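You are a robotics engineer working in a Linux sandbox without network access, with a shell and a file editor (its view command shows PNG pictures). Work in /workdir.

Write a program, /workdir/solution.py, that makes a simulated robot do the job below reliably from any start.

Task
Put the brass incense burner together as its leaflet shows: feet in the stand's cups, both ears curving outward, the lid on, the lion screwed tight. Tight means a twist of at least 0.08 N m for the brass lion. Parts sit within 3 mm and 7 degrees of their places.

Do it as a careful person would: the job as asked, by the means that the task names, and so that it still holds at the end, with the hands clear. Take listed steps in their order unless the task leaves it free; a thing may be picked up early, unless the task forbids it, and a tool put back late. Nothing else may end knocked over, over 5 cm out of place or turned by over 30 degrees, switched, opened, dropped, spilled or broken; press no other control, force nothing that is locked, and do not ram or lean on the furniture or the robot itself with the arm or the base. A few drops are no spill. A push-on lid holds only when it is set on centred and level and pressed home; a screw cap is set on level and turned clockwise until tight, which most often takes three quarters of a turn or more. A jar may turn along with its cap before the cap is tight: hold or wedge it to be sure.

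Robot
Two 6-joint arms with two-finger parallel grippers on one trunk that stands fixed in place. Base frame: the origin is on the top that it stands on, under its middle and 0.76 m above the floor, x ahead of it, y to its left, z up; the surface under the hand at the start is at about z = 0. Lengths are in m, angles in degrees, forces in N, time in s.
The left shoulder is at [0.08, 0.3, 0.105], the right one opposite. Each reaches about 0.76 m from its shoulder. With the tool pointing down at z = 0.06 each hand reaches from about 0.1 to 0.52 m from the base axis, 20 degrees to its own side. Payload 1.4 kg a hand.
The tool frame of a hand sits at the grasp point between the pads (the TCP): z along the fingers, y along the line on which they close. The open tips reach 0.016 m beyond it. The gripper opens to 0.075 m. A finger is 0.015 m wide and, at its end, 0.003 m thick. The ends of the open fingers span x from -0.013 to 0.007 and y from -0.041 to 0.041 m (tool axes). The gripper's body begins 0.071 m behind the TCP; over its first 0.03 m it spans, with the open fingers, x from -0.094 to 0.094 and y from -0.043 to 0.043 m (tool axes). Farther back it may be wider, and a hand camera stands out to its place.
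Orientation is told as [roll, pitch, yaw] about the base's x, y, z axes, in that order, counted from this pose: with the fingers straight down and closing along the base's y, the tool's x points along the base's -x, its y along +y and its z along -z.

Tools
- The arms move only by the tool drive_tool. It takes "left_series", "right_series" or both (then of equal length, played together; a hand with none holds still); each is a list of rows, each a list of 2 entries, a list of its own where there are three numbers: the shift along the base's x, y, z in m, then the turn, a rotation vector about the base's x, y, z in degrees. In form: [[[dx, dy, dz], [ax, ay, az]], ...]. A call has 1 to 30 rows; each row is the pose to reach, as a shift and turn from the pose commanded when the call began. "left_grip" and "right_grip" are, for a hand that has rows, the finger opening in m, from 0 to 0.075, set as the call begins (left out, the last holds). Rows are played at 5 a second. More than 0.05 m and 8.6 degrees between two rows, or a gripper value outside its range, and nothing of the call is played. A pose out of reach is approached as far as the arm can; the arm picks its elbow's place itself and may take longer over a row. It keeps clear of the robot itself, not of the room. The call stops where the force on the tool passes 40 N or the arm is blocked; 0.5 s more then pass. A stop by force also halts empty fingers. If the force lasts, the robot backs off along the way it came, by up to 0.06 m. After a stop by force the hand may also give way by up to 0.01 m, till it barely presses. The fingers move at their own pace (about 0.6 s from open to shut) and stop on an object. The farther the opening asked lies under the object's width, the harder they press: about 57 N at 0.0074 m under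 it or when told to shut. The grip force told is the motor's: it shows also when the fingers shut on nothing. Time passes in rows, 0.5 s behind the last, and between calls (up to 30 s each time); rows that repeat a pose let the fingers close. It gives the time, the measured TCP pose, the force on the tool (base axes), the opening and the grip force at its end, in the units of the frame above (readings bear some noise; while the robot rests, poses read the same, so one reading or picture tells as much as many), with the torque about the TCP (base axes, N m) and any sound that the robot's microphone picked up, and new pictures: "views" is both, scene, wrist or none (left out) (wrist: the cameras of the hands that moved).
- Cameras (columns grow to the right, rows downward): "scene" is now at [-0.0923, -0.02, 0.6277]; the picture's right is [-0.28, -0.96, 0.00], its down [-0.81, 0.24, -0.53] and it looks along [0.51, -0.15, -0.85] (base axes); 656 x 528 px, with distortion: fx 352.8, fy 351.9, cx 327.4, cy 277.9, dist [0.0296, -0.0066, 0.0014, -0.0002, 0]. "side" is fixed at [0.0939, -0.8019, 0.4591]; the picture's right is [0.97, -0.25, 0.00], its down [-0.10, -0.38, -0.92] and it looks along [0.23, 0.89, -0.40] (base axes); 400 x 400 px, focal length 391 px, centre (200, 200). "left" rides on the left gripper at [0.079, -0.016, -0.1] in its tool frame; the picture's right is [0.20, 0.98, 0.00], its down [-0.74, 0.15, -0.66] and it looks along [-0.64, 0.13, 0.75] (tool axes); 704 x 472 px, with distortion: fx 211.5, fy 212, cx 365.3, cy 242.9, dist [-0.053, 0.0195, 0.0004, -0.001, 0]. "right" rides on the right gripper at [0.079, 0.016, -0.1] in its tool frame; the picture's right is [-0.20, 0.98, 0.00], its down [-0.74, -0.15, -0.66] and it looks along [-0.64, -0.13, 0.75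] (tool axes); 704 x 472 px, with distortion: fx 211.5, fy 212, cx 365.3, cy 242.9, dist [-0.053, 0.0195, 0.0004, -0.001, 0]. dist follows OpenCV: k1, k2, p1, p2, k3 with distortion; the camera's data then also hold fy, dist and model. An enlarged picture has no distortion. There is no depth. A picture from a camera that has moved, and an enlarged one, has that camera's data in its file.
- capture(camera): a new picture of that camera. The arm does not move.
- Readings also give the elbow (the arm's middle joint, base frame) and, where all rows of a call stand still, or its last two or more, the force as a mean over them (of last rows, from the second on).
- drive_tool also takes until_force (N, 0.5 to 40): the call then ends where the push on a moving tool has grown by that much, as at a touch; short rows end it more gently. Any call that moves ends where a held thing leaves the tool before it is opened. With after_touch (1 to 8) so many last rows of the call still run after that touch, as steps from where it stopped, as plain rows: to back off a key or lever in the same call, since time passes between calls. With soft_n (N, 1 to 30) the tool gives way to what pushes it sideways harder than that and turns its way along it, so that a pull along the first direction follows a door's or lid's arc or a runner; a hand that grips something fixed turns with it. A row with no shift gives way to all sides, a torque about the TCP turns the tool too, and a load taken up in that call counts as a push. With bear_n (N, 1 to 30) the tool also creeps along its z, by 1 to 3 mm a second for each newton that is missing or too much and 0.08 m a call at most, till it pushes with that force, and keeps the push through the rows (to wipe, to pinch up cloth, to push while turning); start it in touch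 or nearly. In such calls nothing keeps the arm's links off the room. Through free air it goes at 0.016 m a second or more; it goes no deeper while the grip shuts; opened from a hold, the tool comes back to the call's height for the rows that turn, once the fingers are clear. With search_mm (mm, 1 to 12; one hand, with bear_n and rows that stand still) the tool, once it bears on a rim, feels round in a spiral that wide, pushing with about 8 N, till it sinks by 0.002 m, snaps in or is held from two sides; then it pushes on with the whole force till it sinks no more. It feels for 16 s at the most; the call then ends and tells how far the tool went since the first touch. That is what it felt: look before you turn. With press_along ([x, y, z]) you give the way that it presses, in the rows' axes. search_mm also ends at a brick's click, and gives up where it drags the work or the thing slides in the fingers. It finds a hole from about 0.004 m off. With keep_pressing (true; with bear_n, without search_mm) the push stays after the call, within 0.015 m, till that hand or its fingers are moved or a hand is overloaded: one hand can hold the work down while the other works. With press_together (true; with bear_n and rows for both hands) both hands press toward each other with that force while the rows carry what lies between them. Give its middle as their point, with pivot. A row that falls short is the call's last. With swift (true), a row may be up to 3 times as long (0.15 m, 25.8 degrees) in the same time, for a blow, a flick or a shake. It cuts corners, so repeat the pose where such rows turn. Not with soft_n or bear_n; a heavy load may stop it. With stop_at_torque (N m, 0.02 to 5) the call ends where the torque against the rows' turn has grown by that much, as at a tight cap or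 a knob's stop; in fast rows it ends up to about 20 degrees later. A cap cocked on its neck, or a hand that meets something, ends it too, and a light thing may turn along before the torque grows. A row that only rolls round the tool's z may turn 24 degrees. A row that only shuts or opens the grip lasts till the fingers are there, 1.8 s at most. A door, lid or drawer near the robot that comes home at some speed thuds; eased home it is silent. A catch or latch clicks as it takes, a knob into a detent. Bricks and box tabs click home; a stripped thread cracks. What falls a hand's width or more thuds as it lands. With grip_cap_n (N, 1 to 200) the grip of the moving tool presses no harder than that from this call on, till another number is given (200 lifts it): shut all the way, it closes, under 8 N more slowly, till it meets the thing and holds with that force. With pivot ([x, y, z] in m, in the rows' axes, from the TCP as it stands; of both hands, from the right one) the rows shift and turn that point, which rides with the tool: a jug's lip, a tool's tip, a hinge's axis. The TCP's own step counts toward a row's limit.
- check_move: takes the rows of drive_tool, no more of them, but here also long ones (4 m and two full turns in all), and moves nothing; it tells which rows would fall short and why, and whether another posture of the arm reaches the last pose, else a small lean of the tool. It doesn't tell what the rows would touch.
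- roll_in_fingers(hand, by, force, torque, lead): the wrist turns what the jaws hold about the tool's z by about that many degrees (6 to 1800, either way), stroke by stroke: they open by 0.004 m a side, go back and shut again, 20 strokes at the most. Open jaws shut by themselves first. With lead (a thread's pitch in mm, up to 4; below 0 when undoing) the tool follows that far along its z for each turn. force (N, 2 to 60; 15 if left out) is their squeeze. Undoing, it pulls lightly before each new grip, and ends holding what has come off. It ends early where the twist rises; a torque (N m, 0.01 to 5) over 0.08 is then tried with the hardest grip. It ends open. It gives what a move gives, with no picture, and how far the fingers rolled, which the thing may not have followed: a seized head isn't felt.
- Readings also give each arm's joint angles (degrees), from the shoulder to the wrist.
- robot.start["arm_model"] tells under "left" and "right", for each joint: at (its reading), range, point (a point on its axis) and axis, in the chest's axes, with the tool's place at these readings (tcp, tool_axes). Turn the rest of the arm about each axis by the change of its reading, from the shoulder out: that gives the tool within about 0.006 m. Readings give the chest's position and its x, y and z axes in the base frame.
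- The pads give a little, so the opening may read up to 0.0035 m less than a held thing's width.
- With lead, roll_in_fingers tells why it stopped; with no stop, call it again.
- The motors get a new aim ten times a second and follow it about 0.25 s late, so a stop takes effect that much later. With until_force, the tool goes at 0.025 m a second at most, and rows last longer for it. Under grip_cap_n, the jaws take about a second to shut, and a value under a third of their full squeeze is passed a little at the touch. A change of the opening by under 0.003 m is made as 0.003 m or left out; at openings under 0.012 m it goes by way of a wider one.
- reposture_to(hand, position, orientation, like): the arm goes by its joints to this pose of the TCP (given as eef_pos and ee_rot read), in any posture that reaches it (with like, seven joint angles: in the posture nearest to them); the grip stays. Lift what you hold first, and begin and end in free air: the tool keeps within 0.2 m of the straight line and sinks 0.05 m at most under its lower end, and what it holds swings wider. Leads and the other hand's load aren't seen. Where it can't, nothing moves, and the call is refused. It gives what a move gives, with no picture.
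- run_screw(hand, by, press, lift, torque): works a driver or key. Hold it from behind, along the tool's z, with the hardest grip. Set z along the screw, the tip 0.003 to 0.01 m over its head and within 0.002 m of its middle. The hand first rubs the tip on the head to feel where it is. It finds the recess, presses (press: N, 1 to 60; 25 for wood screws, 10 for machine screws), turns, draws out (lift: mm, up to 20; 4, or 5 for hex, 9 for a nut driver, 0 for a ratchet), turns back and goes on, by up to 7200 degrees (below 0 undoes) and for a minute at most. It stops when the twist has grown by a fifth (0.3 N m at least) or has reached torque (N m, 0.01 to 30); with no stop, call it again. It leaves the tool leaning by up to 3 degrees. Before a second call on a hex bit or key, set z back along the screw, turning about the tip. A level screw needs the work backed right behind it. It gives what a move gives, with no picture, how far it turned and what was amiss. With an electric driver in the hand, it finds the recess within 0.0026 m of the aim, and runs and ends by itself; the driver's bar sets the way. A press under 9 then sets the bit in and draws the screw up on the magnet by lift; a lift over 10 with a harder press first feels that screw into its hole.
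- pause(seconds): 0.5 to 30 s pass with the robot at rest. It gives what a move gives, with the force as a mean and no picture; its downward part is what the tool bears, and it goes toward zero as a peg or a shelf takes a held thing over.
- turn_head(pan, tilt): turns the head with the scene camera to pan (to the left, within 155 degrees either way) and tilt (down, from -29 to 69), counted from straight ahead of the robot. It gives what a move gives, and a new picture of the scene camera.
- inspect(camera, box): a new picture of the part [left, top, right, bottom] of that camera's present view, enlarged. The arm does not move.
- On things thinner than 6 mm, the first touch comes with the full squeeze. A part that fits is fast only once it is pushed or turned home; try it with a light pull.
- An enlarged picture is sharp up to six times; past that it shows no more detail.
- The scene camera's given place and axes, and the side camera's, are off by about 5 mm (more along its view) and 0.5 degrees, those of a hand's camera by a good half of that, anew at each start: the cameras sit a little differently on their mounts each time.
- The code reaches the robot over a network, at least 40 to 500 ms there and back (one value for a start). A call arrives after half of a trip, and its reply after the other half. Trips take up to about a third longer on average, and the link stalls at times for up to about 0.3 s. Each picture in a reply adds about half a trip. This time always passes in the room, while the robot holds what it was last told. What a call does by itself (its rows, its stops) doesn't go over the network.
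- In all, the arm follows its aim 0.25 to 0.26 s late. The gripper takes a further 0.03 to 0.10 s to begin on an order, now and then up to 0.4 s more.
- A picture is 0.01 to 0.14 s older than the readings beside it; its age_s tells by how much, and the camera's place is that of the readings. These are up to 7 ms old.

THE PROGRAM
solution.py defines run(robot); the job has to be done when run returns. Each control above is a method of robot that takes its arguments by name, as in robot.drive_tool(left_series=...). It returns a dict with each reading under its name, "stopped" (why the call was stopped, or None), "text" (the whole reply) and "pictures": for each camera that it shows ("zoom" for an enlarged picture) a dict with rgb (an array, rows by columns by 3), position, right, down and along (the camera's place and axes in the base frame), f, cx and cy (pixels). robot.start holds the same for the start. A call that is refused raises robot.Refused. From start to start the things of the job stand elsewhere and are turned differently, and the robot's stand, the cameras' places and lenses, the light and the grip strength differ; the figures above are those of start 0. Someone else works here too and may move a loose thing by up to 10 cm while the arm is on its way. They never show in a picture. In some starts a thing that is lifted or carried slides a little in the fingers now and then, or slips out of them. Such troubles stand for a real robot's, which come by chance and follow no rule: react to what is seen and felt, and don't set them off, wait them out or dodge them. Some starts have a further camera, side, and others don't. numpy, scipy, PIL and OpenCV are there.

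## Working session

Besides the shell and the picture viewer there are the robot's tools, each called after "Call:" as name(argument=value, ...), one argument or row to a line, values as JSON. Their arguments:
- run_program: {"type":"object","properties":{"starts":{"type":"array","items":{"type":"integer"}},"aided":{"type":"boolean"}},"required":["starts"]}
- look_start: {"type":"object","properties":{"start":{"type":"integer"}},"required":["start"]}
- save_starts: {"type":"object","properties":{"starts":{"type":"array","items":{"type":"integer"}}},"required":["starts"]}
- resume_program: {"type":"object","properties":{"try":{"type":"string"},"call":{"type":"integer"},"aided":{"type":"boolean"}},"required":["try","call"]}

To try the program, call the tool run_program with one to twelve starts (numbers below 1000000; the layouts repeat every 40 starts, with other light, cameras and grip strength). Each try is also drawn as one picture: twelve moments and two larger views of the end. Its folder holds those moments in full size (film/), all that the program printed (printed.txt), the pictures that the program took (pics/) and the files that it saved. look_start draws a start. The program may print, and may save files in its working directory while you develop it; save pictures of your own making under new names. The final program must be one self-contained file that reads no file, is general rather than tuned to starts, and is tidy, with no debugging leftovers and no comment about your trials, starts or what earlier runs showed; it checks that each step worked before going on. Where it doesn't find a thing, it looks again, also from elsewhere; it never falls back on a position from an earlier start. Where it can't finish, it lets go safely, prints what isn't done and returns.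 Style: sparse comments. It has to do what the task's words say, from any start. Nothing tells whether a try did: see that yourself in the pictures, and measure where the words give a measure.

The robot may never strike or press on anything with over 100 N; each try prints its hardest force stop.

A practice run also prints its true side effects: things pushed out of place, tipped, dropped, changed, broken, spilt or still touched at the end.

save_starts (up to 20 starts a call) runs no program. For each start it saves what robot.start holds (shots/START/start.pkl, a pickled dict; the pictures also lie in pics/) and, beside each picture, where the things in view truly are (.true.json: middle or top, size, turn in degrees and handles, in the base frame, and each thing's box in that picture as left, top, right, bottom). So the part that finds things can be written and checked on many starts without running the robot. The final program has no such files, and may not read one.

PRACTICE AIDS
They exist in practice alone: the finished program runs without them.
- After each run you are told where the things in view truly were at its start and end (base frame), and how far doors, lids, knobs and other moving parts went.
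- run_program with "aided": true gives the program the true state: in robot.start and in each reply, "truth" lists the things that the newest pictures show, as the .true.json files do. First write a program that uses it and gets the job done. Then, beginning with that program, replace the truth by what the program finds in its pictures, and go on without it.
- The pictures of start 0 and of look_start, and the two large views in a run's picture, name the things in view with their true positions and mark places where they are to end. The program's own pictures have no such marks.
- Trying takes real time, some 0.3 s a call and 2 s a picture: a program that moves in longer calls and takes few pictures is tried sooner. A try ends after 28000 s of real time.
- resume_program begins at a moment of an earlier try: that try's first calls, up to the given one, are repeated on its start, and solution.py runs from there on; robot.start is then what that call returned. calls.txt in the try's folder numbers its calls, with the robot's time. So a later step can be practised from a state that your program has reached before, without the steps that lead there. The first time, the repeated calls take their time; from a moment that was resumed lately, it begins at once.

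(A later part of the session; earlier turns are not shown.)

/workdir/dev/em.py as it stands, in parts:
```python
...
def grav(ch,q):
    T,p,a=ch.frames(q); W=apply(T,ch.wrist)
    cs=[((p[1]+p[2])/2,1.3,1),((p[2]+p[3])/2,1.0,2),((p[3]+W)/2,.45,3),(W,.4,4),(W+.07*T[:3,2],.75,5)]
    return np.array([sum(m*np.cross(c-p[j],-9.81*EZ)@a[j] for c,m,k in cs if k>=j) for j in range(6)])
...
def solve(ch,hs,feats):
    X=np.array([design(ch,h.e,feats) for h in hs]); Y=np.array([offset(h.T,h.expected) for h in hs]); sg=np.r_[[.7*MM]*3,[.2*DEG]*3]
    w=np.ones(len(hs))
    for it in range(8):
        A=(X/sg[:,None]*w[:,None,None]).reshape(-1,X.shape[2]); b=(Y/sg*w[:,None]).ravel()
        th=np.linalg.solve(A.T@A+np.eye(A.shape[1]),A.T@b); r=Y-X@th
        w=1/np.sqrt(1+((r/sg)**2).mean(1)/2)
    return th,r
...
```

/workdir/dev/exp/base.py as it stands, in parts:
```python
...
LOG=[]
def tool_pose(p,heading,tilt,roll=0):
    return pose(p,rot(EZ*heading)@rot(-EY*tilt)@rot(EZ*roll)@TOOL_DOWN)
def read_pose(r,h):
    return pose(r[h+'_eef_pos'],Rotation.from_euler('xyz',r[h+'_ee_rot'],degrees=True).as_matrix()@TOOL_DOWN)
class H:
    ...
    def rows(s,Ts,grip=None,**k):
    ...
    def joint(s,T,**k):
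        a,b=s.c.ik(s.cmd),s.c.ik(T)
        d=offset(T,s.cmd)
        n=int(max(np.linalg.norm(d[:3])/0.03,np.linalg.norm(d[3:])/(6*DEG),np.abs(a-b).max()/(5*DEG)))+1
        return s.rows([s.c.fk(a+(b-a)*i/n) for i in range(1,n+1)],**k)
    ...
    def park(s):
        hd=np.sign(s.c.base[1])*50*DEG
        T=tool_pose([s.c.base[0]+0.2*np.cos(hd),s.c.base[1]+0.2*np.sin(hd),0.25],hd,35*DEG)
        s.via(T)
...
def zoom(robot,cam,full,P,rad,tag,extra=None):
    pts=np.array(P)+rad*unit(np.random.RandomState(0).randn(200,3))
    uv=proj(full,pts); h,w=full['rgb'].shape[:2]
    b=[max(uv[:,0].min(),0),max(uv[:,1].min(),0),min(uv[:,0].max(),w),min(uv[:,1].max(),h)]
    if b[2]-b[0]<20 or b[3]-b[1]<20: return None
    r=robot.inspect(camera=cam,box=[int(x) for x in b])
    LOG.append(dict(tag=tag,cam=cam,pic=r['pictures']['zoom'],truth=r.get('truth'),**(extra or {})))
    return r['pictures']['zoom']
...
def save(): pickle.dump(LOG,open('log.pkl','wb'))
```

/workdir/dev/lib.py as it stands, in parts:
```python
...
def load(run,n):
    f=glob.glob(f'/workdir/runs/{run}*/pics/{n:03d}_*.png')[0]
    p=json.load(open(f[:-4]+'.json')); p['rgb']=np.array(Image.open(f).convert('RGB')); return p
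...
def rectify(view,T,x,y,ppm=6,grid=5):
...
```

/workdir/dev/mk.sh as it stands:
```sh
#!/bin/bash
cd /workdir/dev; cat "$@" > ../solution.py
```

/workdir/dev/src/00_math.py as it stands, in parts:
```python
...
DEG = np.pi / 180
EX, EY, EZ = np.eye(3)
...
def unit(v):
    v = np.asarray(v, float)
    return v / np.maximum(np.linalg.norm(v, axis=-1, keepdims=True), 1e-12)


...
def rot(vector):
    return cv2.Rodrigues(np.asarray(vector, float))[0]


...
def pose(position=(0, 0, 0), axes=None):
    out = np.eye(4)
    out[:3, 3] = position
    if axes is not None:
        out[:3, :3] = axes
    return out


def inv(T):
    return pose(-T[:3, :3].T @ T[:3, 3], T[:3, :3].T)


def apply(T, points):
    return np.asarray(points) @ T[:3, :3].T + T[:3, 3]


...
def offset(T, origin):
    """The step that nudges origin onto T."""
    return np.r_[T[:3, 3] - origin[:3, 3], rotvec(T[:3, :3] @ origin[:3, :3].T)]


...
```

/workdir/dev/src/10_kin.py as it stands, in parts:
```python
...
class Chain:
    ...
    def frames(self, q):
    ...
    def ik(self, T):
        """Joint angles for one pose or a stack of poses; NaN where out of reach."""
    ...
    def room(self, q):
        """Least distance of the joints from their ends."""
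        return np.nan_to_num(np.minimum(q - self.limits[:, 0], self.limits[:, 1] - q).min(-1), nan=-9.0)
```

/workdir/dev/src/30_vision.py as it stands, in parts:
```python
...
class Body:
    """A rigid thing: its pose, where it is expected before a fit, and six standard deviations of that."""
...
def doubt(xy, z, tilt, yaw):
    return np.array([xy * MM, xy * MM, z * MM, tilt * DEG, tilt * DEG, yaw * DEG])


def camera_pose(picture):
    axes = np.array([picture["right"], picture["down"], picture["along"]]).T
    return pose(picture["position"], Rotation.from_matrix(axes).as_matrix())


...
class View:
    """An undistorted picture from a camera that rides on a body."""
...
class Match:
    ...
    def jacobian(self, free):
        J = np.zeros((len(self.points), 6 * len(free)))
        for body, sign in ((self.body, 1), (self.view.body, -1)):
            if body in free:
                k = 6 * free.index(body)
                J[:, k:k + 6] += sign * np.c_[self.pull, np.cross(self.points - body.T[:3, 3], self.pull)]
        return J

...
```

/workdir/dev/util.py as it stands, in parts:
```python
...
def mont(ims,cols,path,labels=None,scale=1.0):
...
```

```bash
cd /workdir/dev; cat > t6.py <<'E'
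from em import *
H=pickle.load(open('hs.pkl','rb'))
def ad(R,r):
    A=np.zeros((6,6)); A[:3,:3]=R; A[3:,3:]=R; A[:3,3:]=np.cross(R.T,r).T; return A
def des(ch,e,pr):
    q=ch.ik(e['read']); J=ch.jacobian(q); T,p,a=ch.frames(q); g=grav(ch,q); R=T[:3,:3]; X=[]
    lag=ch.ik(e['cmd'])-q
    for k,v in pr.items():
        if k=='off': X.append(J*v*DEG)
        if k=='mount': X.append(ad(R,-R@MOUNT[e['cam']][:3,3])*doubt(v[0],v[0],v[1],v[1]))
        if k=='tool': X.append(ad(R,np.zeros(3))*doubt(v[0],v[0],v[1],v[1]))
        if k=='base': X.append(ad(np.eye(3),T[:3,3]-ch.base)*doubt(v[0],v[0],v[1],v[1]))
        if k=='grav': X.append(J*g*np.array([0,.3,.3,1,1,1])*v*DEG)
        if k=='dirn': X.append(J*np.sign(q-e['prev'])*v*DEG)
        if k=='lag': X.append(J*np.tanh(lag/(.3*DEG))*v*DEG)
        if k=='sg': X.append(J*np.tanh(g/.05)*v*DEG)
        if k=='gain': X.append(J*(q-np.radians([0,0,100,50,90,0]))*v)
        if k=='sin': X+=[J*np.sin(q)*v*DEG,J*np.cos(q)*v*DEG]
        if k=='link':
            Rl=np.eye(3)
            for j in range(5):
                Rl=rot(a[j]*(q-ch.level)[j])@Rl
                X.append(ad(Rl,T[:3,3]-p[j+1])*doubt(v[0],v[0],v[1],v[1]))
    return np.hstack(X)
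def ev(pr,sg,show=False):
    ll=0;R=[]
    for s,hand,hs,es in H:
        X=np.vstack([des(CH[hand],e,pr) for _,e in es]); Y=np.concatenate([offset(h.T,x) for h,(x,_) in zip(hs,es)]); n=np.tile(doubt(sg[0],sg[0],sg[1],sg[1]),len(hs))
        X=X/n[:,None];Y=Y/n;K=X@X.T+np.eye(len(Y)); Ki=np.linalg.inv(K); al=Ki@Y
        ll+=-.5*Y@al-.5*np.linalg.slogdet(K)[1]-np.log(n/np.tile(U,len(hs))).sum()
        for i in range(len(hs)): k=slice(6*i,6*i+6); R.append(np.linalg.solve(Ki[k,k],al[k])*n[k]/U)
        if show: print(s,hand);print((X.T@al).reshape(-1,6)[:show])
    return ll,np.median(np.abs(R),0)*1.48
base=dict(off=1.5,mount=(2,.25),base=(3,1.))
for extra in ({},dict(tool=(2,2)),dict(base=(3,2.)),dict(grav=.7),dict(dirn=.3),dict(lag=.3),dict(sg=.3),dict(gain=.01),dict(sin=.7),dict(link=(1,.5)),dict(link=(.5,1)),dict(dirn=.3,grav=.7,gain=.01),dict(dirn=.3,grav=.7,sin=.7),dict(dirn=.3,grav=.7,link=(.5,.7)),dict(dirn=.3,grav=.7,sg=.3,link=(.5,.7),sin=.7)):
    print(extra,*max([ev({**base,**extra},sg)+(sg,) for sg in((.5,.15),(.7,.25),(1,.35))],key=lambda x:x[0]))
ev(dict(off=1,base=(1,1),tool=(1,1),mount=(2,.25),dirn=.5,grav=1),(.5,.15),show=6)
E
python3 t6.py
```

```text
{} -344.09053579702265 [1.11 1.02 1.28 0.36 0.49 0.63] (1, 0.35)
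{'tool': (2, 2)} -357.4292467105776 [1.19 0.89 1.2  0.37 0.46 0.64] (1, 0.35)
{'base': (3, 2.0)} -350.5406895596418 [1.12 1.03 1.26 0.36 0.48 0.64] (1, 0.35)
{'grav': 0.7} -321.5744573433156 [1.17 0.98 1.32 0.33 0.42 0.61] (1, 0.35)
{'dirn': 0.3} -285.14335685694385 [1.29 0.93 1.52 0.39 0.39 0.43] (1, 0.35)
{'lag': 0.3} -281.43606265038187 [1.05 1.05 1.52 0.4  0.42 0.39] (1, 0.35)
{'sg': 0.3} -322.8953011505065 [1.23 1.   1.19 0.35 0.43 0.59] (1, 0.35)
{'gain': 0.01} -253.10483688156307 [1.17 0.77 1.24 0.35 0.49 0.33] (1, 0.35)
{'sin': 0.7} -255.0874162748131 [1.19 0.76 1.23 0.35 0.48 0.35] (1, 0.35)
{'link': (1, 0.5)} -284.6708323272596 [1.1  0.94 1.32 0.36 0.5  0.48] (1, 0.35)
{'link': (0.5, 1)} -288.2024455251583 [1.09 0.94 1.42 0.34 0.52 0.46] (1, 0.35)
{'dirn': 0.3, 'grav': 0.7, 'gain': 0.01} -266.51731533578334 [1.28 1.   1.35 0.36 0.46 0.32] (1, 0.35)
{'dirn': 0.3, 'grav': 0.7, 'sin': 0.7} -271.6270272787595 [1.23 0.9  1.24 0.36 0.47 0.35] (1, 0.35)
{'dirn': 0.3, 'grav': 0.7, 'link': (0.5, 0.7)} -271.8700459151812 [1.08 1.13 1.37 0.3  0.39 0.34] (1, 0.35)
{'dirn': 0.3, 'grav': 0.7, 'sg': 0.3, 'link': (0.5, 0.7), 'sin': 0.7} -274.2870199072792 [1.19 1.08 1.14 0.36 0.38 0.3 ] (1, 0.35)
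18 right
[[-0.29 -1.21  1.1   4.06 -0.09  1.91]
 [18.25 -1.19 -1.58 -0.77 -0.62 -0.29]
 [ 0.21  0.15 -1.26 -0.17  0.03  1.79]
 [ 0.41  0.3  -2.53 -0.02 -0.33  0.41]
 [ 0.19 -0.99  0.15  0.27 -0.63 -0.8 ]
 [ 0.    0.52  0.57 -0.2  -0.69 -0.  ]]
18 left
[[ 0.1   0.97 -0.19 -0.85  0.07 -0.83]
 [-1.05  0.92 -0.02 -0.5  -1.49 -0.1 ]
 [-0.4   0.41  0.81  0.45 -0.34  0.51]
 [-0.79  0.82  1.62 -0.01  0.02  0.02]
 [-0.03  0.01  0.06 -0.13 -0.44 -0.69]
 [ 0.    0.11  0.48  0.18  1.83  0.  ]]
23 right
[[ 0.56  0.55  0.25 -0.48  2.25 -1.07]
 [ 1.01  2.27  0.58  0.28 -0.79  0.56]
 [-0.81 -0.37  0.38  0.13 -0.26 -0.79]
 [-1.63 -0.74  0.76  0.17 -0.29 -0.13]
 [-0.14 -0.   -0.14 -0.17 -0.51 -0.49]
 [ 0.    0.02 -0.1   1.02  2.47  0.  ]]
23 left
[[ 0.24  0.13 -0.82 -0.87  0.66 -0.33]
 [-3.1  -1.48 -0.46  0.19 -1.32 -0.24]
 [ 0.55 -0.18 -0.52 -0.24 -0.24  0.46]
 [ 1.11 -0.36 -1.04 -0.02  0.    0.14]
 [-0.07  0.07 -0.03 -0.21 -0.3  -0.61]
 [ 0.    0.23  0.42  0.53  1.18 -0.  ]]
2 right
[[ 0.24  0.06  0.83  0.42  1.71 -0.01]
 [ 2.33  0.9  -1.6  -0.25 -1.3   0.24]
 [-0.02  0.07 -0.04  0.1  -0.57 -0.06]
 [-0.04  0.14 -0.08 -0.   -0.16 -0.04]
 [ 0.16  1.72  0.1   0.21 -0.7  -1.32]
 [ 0.   -0.21 -0.36  0.96  2.99  0.  ]]
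2 left
[[-0.14  0.29  0.51  0.08 -0.28  1.9 ]
 [ 2.17  1.65 -0.72  0.15 -1.56  0.14]
 [ 0.21 -0.65 -0.84  0.3  -0.71 -1.41]
 [ 0.42 -1.29 -1.68  0.29 -0.37 -0.15]
 [ 0.21 -0.04 -0.28 -0.24 -0.47 -0.44]
 [ 0.    0.02  0.03  0.99  2.76 -0.  ]]
```

```bash
cd /workdir/dev; cat > exp/e3.py <<'E'
def run(robot):
    s=robot.start
    L,R=H(robot,'left'),H(robot,'right')
    L.park(); R.park()
    full=robot.capture(camera='scene')['pictures']['scene']
    cam=full['position']
    def shot(X,gap,tag):
        if R.c.room(R.c.ik(X))<DEG: print('no',tag); return
        r=R.joint(X,views='wrist',grip=gap); r=R.rows([X]*3,views='wrist')
        ex=dict(read=read_pose(r,'right'),gap=r['right_finger_gap'])
        zoom(robot,'scene',full,apply(X,[-.015,0,-.05]),.085,tag,ex)
        return r,ex
    P=np.array([.25,-.2,.27])
    z=np.array([.55,.35,.45]); ray=unit(P-cam); z=unit(z-ray*(z@ray))
    for a in (0,45,90,135,180,225,270,315):
        for zz in (z,unit(np.cross(ray,EZ))*-1,unit(np.cross(ray,EZ))):
            x=rot(zz*a*DEG)@-ray
            X=pose(P,np.array([x,np.cross(zz,x),zz]).T)
            if R.c.room(R.c.ik(X))>3*DEG and np.linalg.norm(apply(X,R.c.wrist)[:2]-R.c.base[:2])>.09: shot(X,.075,'a%d'%a); break
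    X=tool_pose([.26,-.25,.16],20*DEG,5*DEG)
    for gap in (.075,.05,.025,0):
        r,ex=shot(X,gap,'g')
        LOG.append(dict(tag='wfull',pic=r['pictures']['right'],**ex))
        LOG.append(dict(tag='w',pic=robot.inspect(camera='right',box=[215,170,565,405])['pictures']['zoom'],**ex))
    save()
E
./mk.sh src/00_math.py src/10_kin.py exp/base.py exp/e3.py
```

```text
(no output)
```

Call:
run_program(
  starts=[12],
  aided=true,
)

```text
start 12: the program ran to its end; ended at 52 s after 34 calls; force stops 0; side effects: none; picture: runs/007_start12/film.png
truly, at the start (base frame, m): burner stand middle [0.297, 0.071, 0.017], turned -45.0 degrees; burner bowl middle [0.385, -0.076, 0.052], turned -57.0 degrees; burner lid middle [0.226, 0.229, 0.025], turned -53.0 degrees; burner ear middle [0.25, -0.022, 0.012], turned -137.0 degrees; burner ear middle [0.499, -0.007, 0.053], turned 40.0 degrees; brass lion middle [0.149, 0.134, 0.01], turned 165.0 degrees; burner leaflet middle [0.487, 0.218, 0.133], turned -45.0 degrees; wooden ear block middle [0.465, 0.01, 0.014], turned -50.0 degrees; sweets box leaflet middle [0.602, 0.432, 0.133], turned 135.0 degrees; dining chair middle [0.491, -0.207, -0.342], turned -132.0 degrees
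truly, at the end (base frame, m): burner stand middle [0.297, 0.071, 0.017], turned -45.0 degrees; burner bowl middle [0.385, -0.076, 0.052], turned -57.0 degrees; burner lid middle [0.226, 0.229, 0.025], turned -53.0 degrees; burner ear middle [0.25, -0.022, 0.012], turned -137.0 degrees; burner ear middle [0.499, -0.007, 0.053], turned 40.0 degrees; brass lion middle [0.149, 0.134, 0.01], turned 165.0 degrees; wooden ear block middle [0.465, 0.01, 0.014], turned -50.0 degrees; burner leaflet middle [0.487, 0.218, 0.133], turned -45.0 degrees; sweets box leaflet middle [0.602, 0.432, 0.133], turned 135.0 degrees
set left [0.1 0.1 0.  0.  0.  0. ]
set right [ 0.1  0.3 -0.1  0.   0.   0.1]
```

```bash
cd /workdir/dev; cat > t7.py <<'E'
from ba import *
L=pickle.load(open(glob.glob('../runs/007*/log.pkl')[0],'rb'))
print([e['tag'] for e in L])
ims=[];lab=[]
for e in L:
    if e['tag'][0]=='a' and len(ims)<6:
        v=View(e['pic'],Body(camera_pose(e['pic']))); X=e['read']
        ray=unit(X[:3,3]-v.T[:3,3]); y=-X[:3,2]; x=unit(np.cross(ray,y))
        ims.append(rectify(v,pose(X[:3,3],np.array([x,y,np.cross(x,y)]).T),(-75,75),(-30,120),4,10)); lab.append(e['tag']+str((X[:3,:3].T@x).round(1)))
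mont(ims,3,'v1.png',lab)
mont([e['pic']['rgb'] for e in L if e['tag']=='w'],2,'v2.png')
E
python3 t7.py
```

```text
['a225', 'a270', 'a315', 'g', 'wfull', 'w', 'g', 'wfull', 'w', 'g', 'wfull', 'w', 'g', 'wfull', 'w']
```

View /workdir/dev/v1.png

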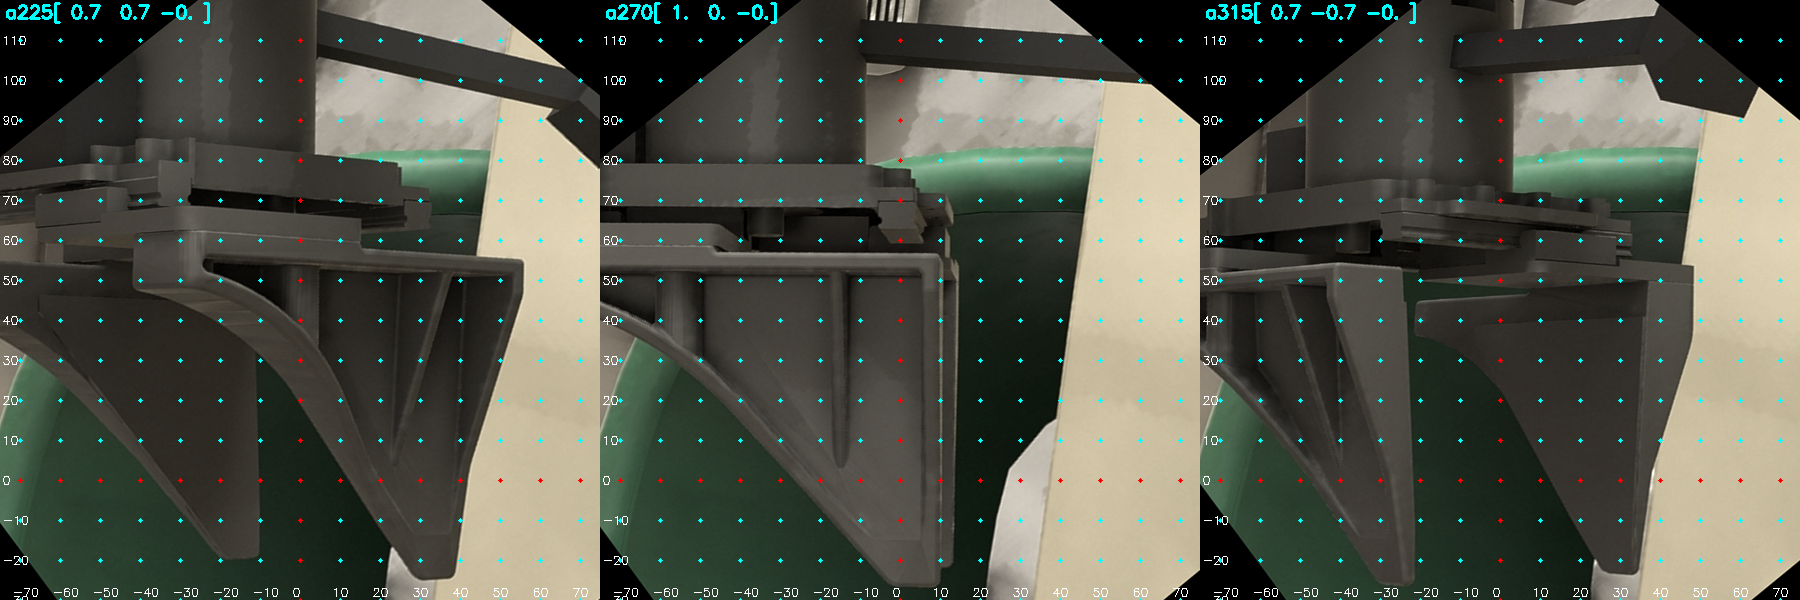

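View /workdir/dev/v2.png

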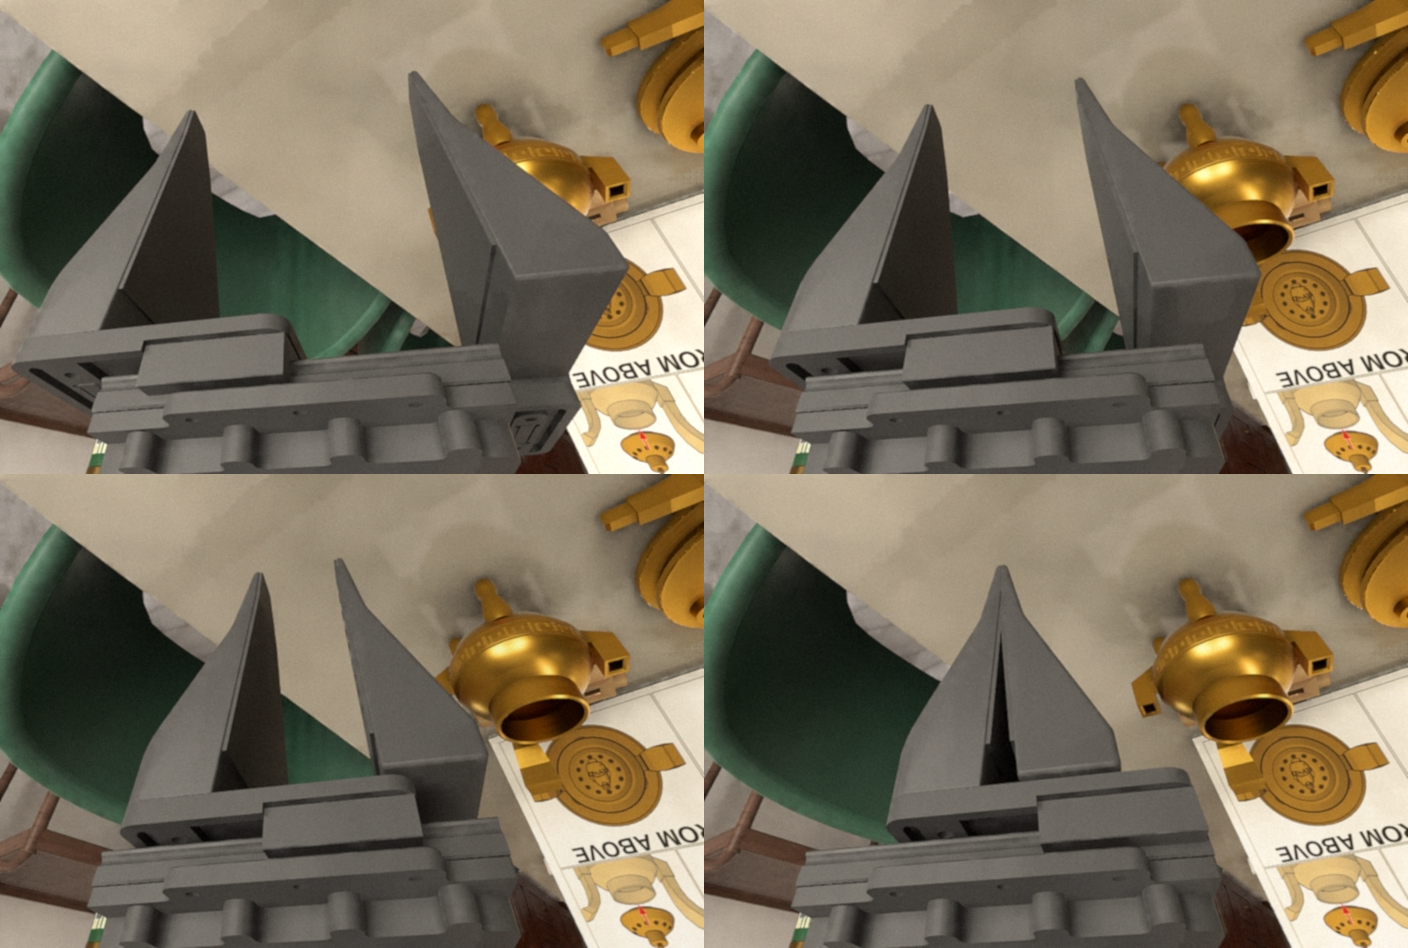

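```bash
cd /workdir; ls; ls dev dev/src dev/exp runs; cat dev/mk.sh; cat dev/src/00_math.py dev/src/10_kin.py
```

```text
dev
pics
runs
shots
solution.py
start0
dev:
P.pkl
a.py
b.py
ba.py
c.py
ds.py
ds_006_start18.pkl
ds_006_start2.pkl
ds_006_start23.pkl
em.py
exp
hs.pkl
kin.py
lib.py
m0.png
m1.png
m2.png
m3.png
m4.png
mk.sh
o1.txt
o2.txt
pm.py
src
t1.py
t2.py
t3.py
t4.py
t5.py
t6.py
t7.py
t_kin.py
util.py
v1.png
v2.png

dev/exp:
base.py
e1.py
e2.py
e3.py

dev/src:
00_math.py
10_kin.py
20_mesh.py
25_parts.py
30_vision.py

runs:
003_start3
004_start3
005_start8
006_start18
006_start2
006_start23
007_start12
#!/bin/bash
cd /workdir/dev; cat "$@" > ../solution.py
import itertools

import cv2
import numpy as np
from scipy.spatial import ConvexHull, cKDTree
from scipy.spatial.transform import Rotation

MM = 0.001
DEG = np.pi / 180
EX, EY, EZ = np.eye(3)


# ---------------------------------------------------------------- poses

def unit(v):
    v = np.asarray(v, float)
    return v / np.maximum(np.linalg.norm(v, axis=-1, keepdims=True), 1e-12)


def wrap(angle, period=2 * np.pi):
    return (angle + period / 2) % period - period / 2


def rot(vector):
    return cv2.Rodrigues(np.asarray(vector, float))[0]


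def rotvec(matrix):
    return Rotation.from_matrix(matrix).as_rotvec()


def pose(position=(0, 0, 0), axes=None):
    out = np.eye(4)
    out[:3, 3] = position
    if axes is not None:
        out[:3, :3] = axes
    return out


def inv(T):
    return pose(-T[:3, :3].T @ T[:3, 3], T[:3, :3].T)


def apply(T, points):
    return np.asarray(points) @ T[:3, :3].T + T[:3, 3]


def nudge(T, step):
    """T shifted by step[:3] and turned about its own origin by step[3:], in outer axes."""
    return pose(T[:3, 3] + step[:3], rot(step[3:]) @ T[:3, :3])


def offset(T, origin):
    """The step that nudges origin onto T."""
    return np.r_[T[:3, 3] - origin[:3, 3], rotvec(T[:3, :3] @ origin[:3, :3].T)]


def shifted(T, shift):
    return pose(T[:3, 3] + shift, T[:3, :3])


def yaw_of(T):
    return np.arctan2(T[1, 0], T[0, 0])


# ---------------------------------------------------------------- kinematics

TOOL_DOWN = np.diag([-1.0, 1.0, -1.0])
JOINTS = [0, 1, 3, 4, 5, 6]


class Chain:
    """One arm: yaw, three parallel pitch joints, wrist swing and roll."""

    def __init__(self, model, chest):
        self.at = np.array(model["at"])[JOINTS] * DEG
        self.limits = np.array(model["range"])[JOINTS] * DEG
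        self.points = np.array(model["point"])[JOINTS] + chest
        self.axes = unit(np.array(model["axis"])[JOINTS])
        axes = Rotation.from_matrix(np.array(model["tool_axes"]).T).as_matrix()
        self.tool = pose(np.array(model["tcp"]) + chest, axes)
        self.level = np.array([0, 0, 90, 0, 90, 0]) * DEG
        tool, p, a = self.frames(self.level)
        self.sign = np.sign([a[0, 2], a[1, 1], a[2, 1], a[3, 1], -a[4, 2], a[5, 0]])
        wrist = np.array([p[4, 0], p[0, 1], p[5, 2]])
        self.base, self.shoulder = p[0], p[1] - [p[0, 0], p[0, 1], 0]
        self.upper = complex(*(p[2] - p[1])[[2, 0]])
        self.fore = complex(*(p[3] - p[2])[[2, 0]])
        self.neck = wrist[0] - p[3, 0]
        self.wrist = apply(inv(tool), wrist)

    def frames(self, q):
        T, points, axes = np.eye(4), [], []
        for point, axis, turn in zip(self.points, self.axes, q - self.at):
            points.append(apply(T, point))
            axes.append(T[:3, :3] @ axis)
            R = rot(axis * turn)
            T = T @ pose(point - R @ point, R)
        return T @ self.tool, np.array(points), np.array(axes)

    def fk(self, q):
        return self.frames(q)[0]

    def jacobian(self, q):
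        tool, points, axes = self.frames(q)
        return np.vstack([np.cross(axes, tool[:3, 3] - points).T, axes.T])

    def ik(self, T):
        """Joint angles for one pose or a stack of poses; NaN where out of reach."""
        w = T[..., :3, :3] @ self.wrist + T[..., :3, 3]
        dx, dy = w[..., 0] - self.base[0], w[..., 1] - self.base[1]
        yaw = np.arctan2(dy, dx)
        c, s = np.cos(yaw)[..., None], np.sin(yaw)[..., None]
        ahead = c * T[..., 0, :3] + s * T[..., 1, :3]
        left = c * T[..., 1, :3] - s * T[..., 0, :3]
        swing = -np.arcsin(np.clip(left[..., 2], -1, 1))
        pitch = np.arctan2(-T[..., 2, 2], ahead[..., 2])
        roll = np.arctan2(left[..., 0], left[..., 1])
        goal = (w[..., 2] + self.neck * np.sin(pitch) - self.shoulder[2]
                + 1j * (np.hypot(dx, dy) - self.neck * np.cos(pitch) - self.shoulder[0]))
        a, b = abs(self.upper), abs(self.fore)
        with np.errstate(invalid="ignore"):
            bend = np.arccos((np.abs(goal) ** 2 - a * a - b * b) / (2 * a * b))
        elbow = bend - np.angle(self.fore / self.upper)
        lift = np.angle(goal / (self.upper + self.fore * np.exp(1j * np.nan_to_num(elbow))))
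        return self.level + self.sign * np.stack([yaw, lift, elbow, pitch - lift - elbow, swing, roll], -1)

    def room(self, q):
        """Least distance of the joints from their ends."""
        return np.nan_to_num(np.minimum(q - self.limits[:, 0], self.limits[:, 1] - q).min(-1), nan=-9.0)
```

```bash
cd /workdir; cat dev/src/20_mesh.py dev/src/25_parts.py
```

```text
# ---------------------------------------------------------------- meshes (millimetres in, metres out)

def lathe(profile, at=(0, 0, 0), axis=EZ, sides=48):
    """Rings of a turned body, from (radius, height) pairs that run counter-clockwise round its section."""
    axis = unit(axis)
    u = unit(np.cross(EY if abs(axis[1]) < 0.9 else EZ, axis))
    turn = np.arange(sides)[:, None] * 2 * np.pi / sides
    circle = np.cos(turn) * u + np.sin(turn) * np.cross(axis, u)
    return np.array([at + max(r, 1e-3) * circle + h * axis for r, h in profile])


def rod(start, end, r0, r1=None, sides=12):
    axis = np.subtract(end, start)
    length = np.linalg.norm(axis)
    return lathe([(0, 0), (r0, 0), (r1 or r0, length), (0, length)], start, axis, sides)


def egg(centre, radii, lean=0, sides=20):
    arc = np.linspace(0, np.pi, sides // 2 + 1)
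    ball = lathe(zip(np.sin(arc), -np.cos(arc)), sides=sides)
    return (ball * radii) @ rot(EX * lean * DEG).T + centre


def oblong(x, y, z, half_x, half_y, lean=0):
    corners = np.array([[1, -1, 0], [1, 1, 0], [-1, 1, 0], [-1, -1, 0]]) * [half_x, half_y, 0]
    return corners @ rot(EY * lean * DEG).T + [x, y, z]


def capped(rings):
    rings = np.array(rings, float)
    ends = [r.mean(0) + (r - r.mean(0)) * 1e-4 for r in (rings[0], rings[-1])]
    return np.array([ends[0], *rings, ends[1]])


def box(x, y, z0, z1, half_x, half_y):
    return capped([oblong(x, y, z, half_x, half_y) for z in (z0, z1)])


class Shape:
    """Quads and edges of a body that is made of several stacks of rings."""

    def __init__(self, stacks, crease=32):
        quads, normals, edges, sides = [], [], [], []
        for rings in stacks:
            rings = rings * MM
            ahead = np.roll(rings, -1, 1)
            q = np.stack([rings[:-1], ahead[:-1], ahead[1:], rings[1:]], 2)
            n = unit(np.cross(q[:, :, 2] - q[:, :, 0], q[:, :, 3] - q[:, :, 1]))
            quads.append(q.reshape(-1, 4, 3))
            normals.append(n.reshape(-1, 3))
            edges += [np.stack([rings[1:-1], ahead[1:-1]], 2), np.stack([rings[:-1], rings[1:]], 2)]
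            sides += [np.stack([n[:-1], n[1:]], 2), np.stack([n, np.roll(n, 1, 1)], 2)]
        self.quads, self.normals = np.concatenate(quads), np.concatenate(normals)
        self.edges = np.concatenate([e.reshape(-1, 2, 3) for e in edges])
        self.sides = np.concatenate([s.reshape(-1, 2, 3) for s in sides])
        self.sharp = (self.sides[:, 0] * self.sides[:, 1]).sum(1) < np.cos(crease * DEG)
        self.stacks = [rings * MM for rings in stacks]
        corners = self.quads.reshape(-1, 3)
        self.middle = (corners.min(0) + corners.max(0)) / 2
        self.radius = np.linalg.norm(corners - self.middle, axis=1).max()

    def cloud(self, spacing):
        """Points all over the surface."""
        points = []
        for q in self.quads:
            across = max(np.linalg.norm(q[1] - q[0]), np.linalg.norm(q[2] - q[3]))
            s = np.linspace(0, 1, int(across / spacing * 1.5) + 2)[:, None, None]
            t = np.linspace(0, 1, int(np.linalg.norm(q[3] - q[0]) / spacing * 1.5) + 2)[:, None]
            points.append(((q[0] + s * (q[1] - q[0])) * (1 - t) + (q[3] + s * (q[2] - q[3])) * t).reshape(-1, 3))
        points = np.concatenate(points)
        return points[np.unique(np.round(points / spacing), axis=0, return_index=True)[1]]


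# ---------------------------------------------------------------- the parts

FEET = np.array([[38 * np.cos(a), 38 * np.sin(a), 0] for a in np.radians([30, 150, 270])])
SOCKET_OUT, SOCKET_TOP, TENON = 57, 78.3, 17
NECK_TOP, KNOB_TOP, STUD_TOP = 104.2, 42.8, 50


def stand_shape():
    spool = [(0, 0), (63.7, 0), (63.7, 7.2), (56, 9.5), (47, 14), (49.8, 16.6), (61, 21.4), (60.6, 25.8),
             (59.6, 26.4), (0, 26.4)]
    cup = [(0, 26), (12, 26.39), (12, 34.4), (8.2, 34.4), (8.2, 26.5), (0, 26.5)]
    return Shape([lathe(spool)] + [lathe(cup, at, sides=24) for at in FEET])


def bowl_shape():
    belly = [(0, 30), (14, 30), (28.4, 33.9), (39.3, 41.2), (45.4, 49.8), (47.2, 58), (47.3, 68.5), (42.1, 77.1),
             (35.5, 83.3), (29, 88.3), (29, NECK_TOP), (26, NECK_TOP), (26, 60), (0, 60)]
    leg = [(0, 0), (4.2, 0), (6.4, 1.7), (7.4, 9), (6, 17.7), (6.8, 22.4), (9.9, 34), (4.2, 45.3), (0, 45.3)]
    socket = [(51.8, 7.3, 9.3), (SOCKET_TOP, 7.3, 9.3), (SOCKET_TOP, 5.4, 7.4), (75.5, 4.3, 6.3), (58, 4.3, 6.3)]
    return Shape([lathe(belly)] + [lathe(leg, at, sides=16) for at in FEET]
                 + [capped([oblong(x, 0, *ring) for ring in socket]) for x in (SOCKET_OUT, -SOCKET_OUT)])


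def lid_shape():
    dome = [(0, 0), (23.4, 0), (25, 6.8), (33.8, 6.8), (34, 8.3), (30.7, 15.6), (26.2, 20.6), (21.3, 25),
            (15.7, 27.4), (10.8, 29), (10.8, KNOB_TOP), (0, KNOB_TOP)]
    stud = [(0, 42.3), (2.8, KNOB_TOP), (2.8, 49), (2.1, STUD_TOP), (0, STUD_TOP)]
    return Shape([lathe(dome), lathe(stud, sides=16)])


def ear_shape():
    """Origin at the shoulder, tenon down, curving toward x."""
    tenon = [(-TENON, 2.6, 4.7), (2.2 - TENON, 4, 6), (0, 4, 6), (0, 5.5, 9)]
    blade = [(5.5, 17, -5.5, 17, 9), (7.7, 33, -3.5, 33.3, 11), (13.8, 46, 2.6, 48.1, 13),
             (23.6, 55.4, 12.6, 60.5, 15), (33.6, 57.9, 22.6, 65.9, 13)]
    rings = [oblong(0, 0, *ring) for ring in tenon]
    rings += [[[xi, -w, zi], [xi, w, zi], [xo, w, zo], [xo, -w, zo]] for xi, zi, xo, zo, w in blade]
    return Shape([capped(rings)], crease=8)


def lion_shape():
    """Origin under the base, facing -y."""
    stacks = [lathe([(0, 5), (3.1, 5), (3.1, 0), (12, 0), (12, 11), (0, 11)], sides=32),
              egg([0, 2.5, 20.8], [9.3, 14, 10.3], 9, 24), egg([0, -7.5, 35.7], [11, 10.4, 9.9], 0, 24),
              egg([0, -16.8, 32.1], [6.1, 3.5, 4.4], 0, 16),
              rod([0, 12.6, 25.9], [0, 16.2, 29.6], 3.2, 4.3), rod([0, 16.2, 29.6], [0, 12, 39], 4.3, 1.9)]
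    stacks += [rod([x, -9.1, 10.5], [x, -9.1, 25.1], 2.9) for x in (-6, 6)]
    stacks += [egg([10.4 * np.sin(a), -2.7, 35.1 + 10.4 * np.cos(a)], 1.9, 0, 10)
               for a in np.arange(-4, 5) * 31.7 * DEG]
    return Shape(stacks, crease=50)


def block_shape():
    return Shape([box(0, 0, 0, 12, 70, 35)] + [box(x, 0, 11.9, 28, 16.5, 16.5) for x in (-35, 35)])


SHAPES = {"stand": stand_shape(), "bowl": bowl_shape(), "lid": lid_shape(), "ear": ear_shape(),
          "lion": lion_shape(), "block": block_shape()}
```

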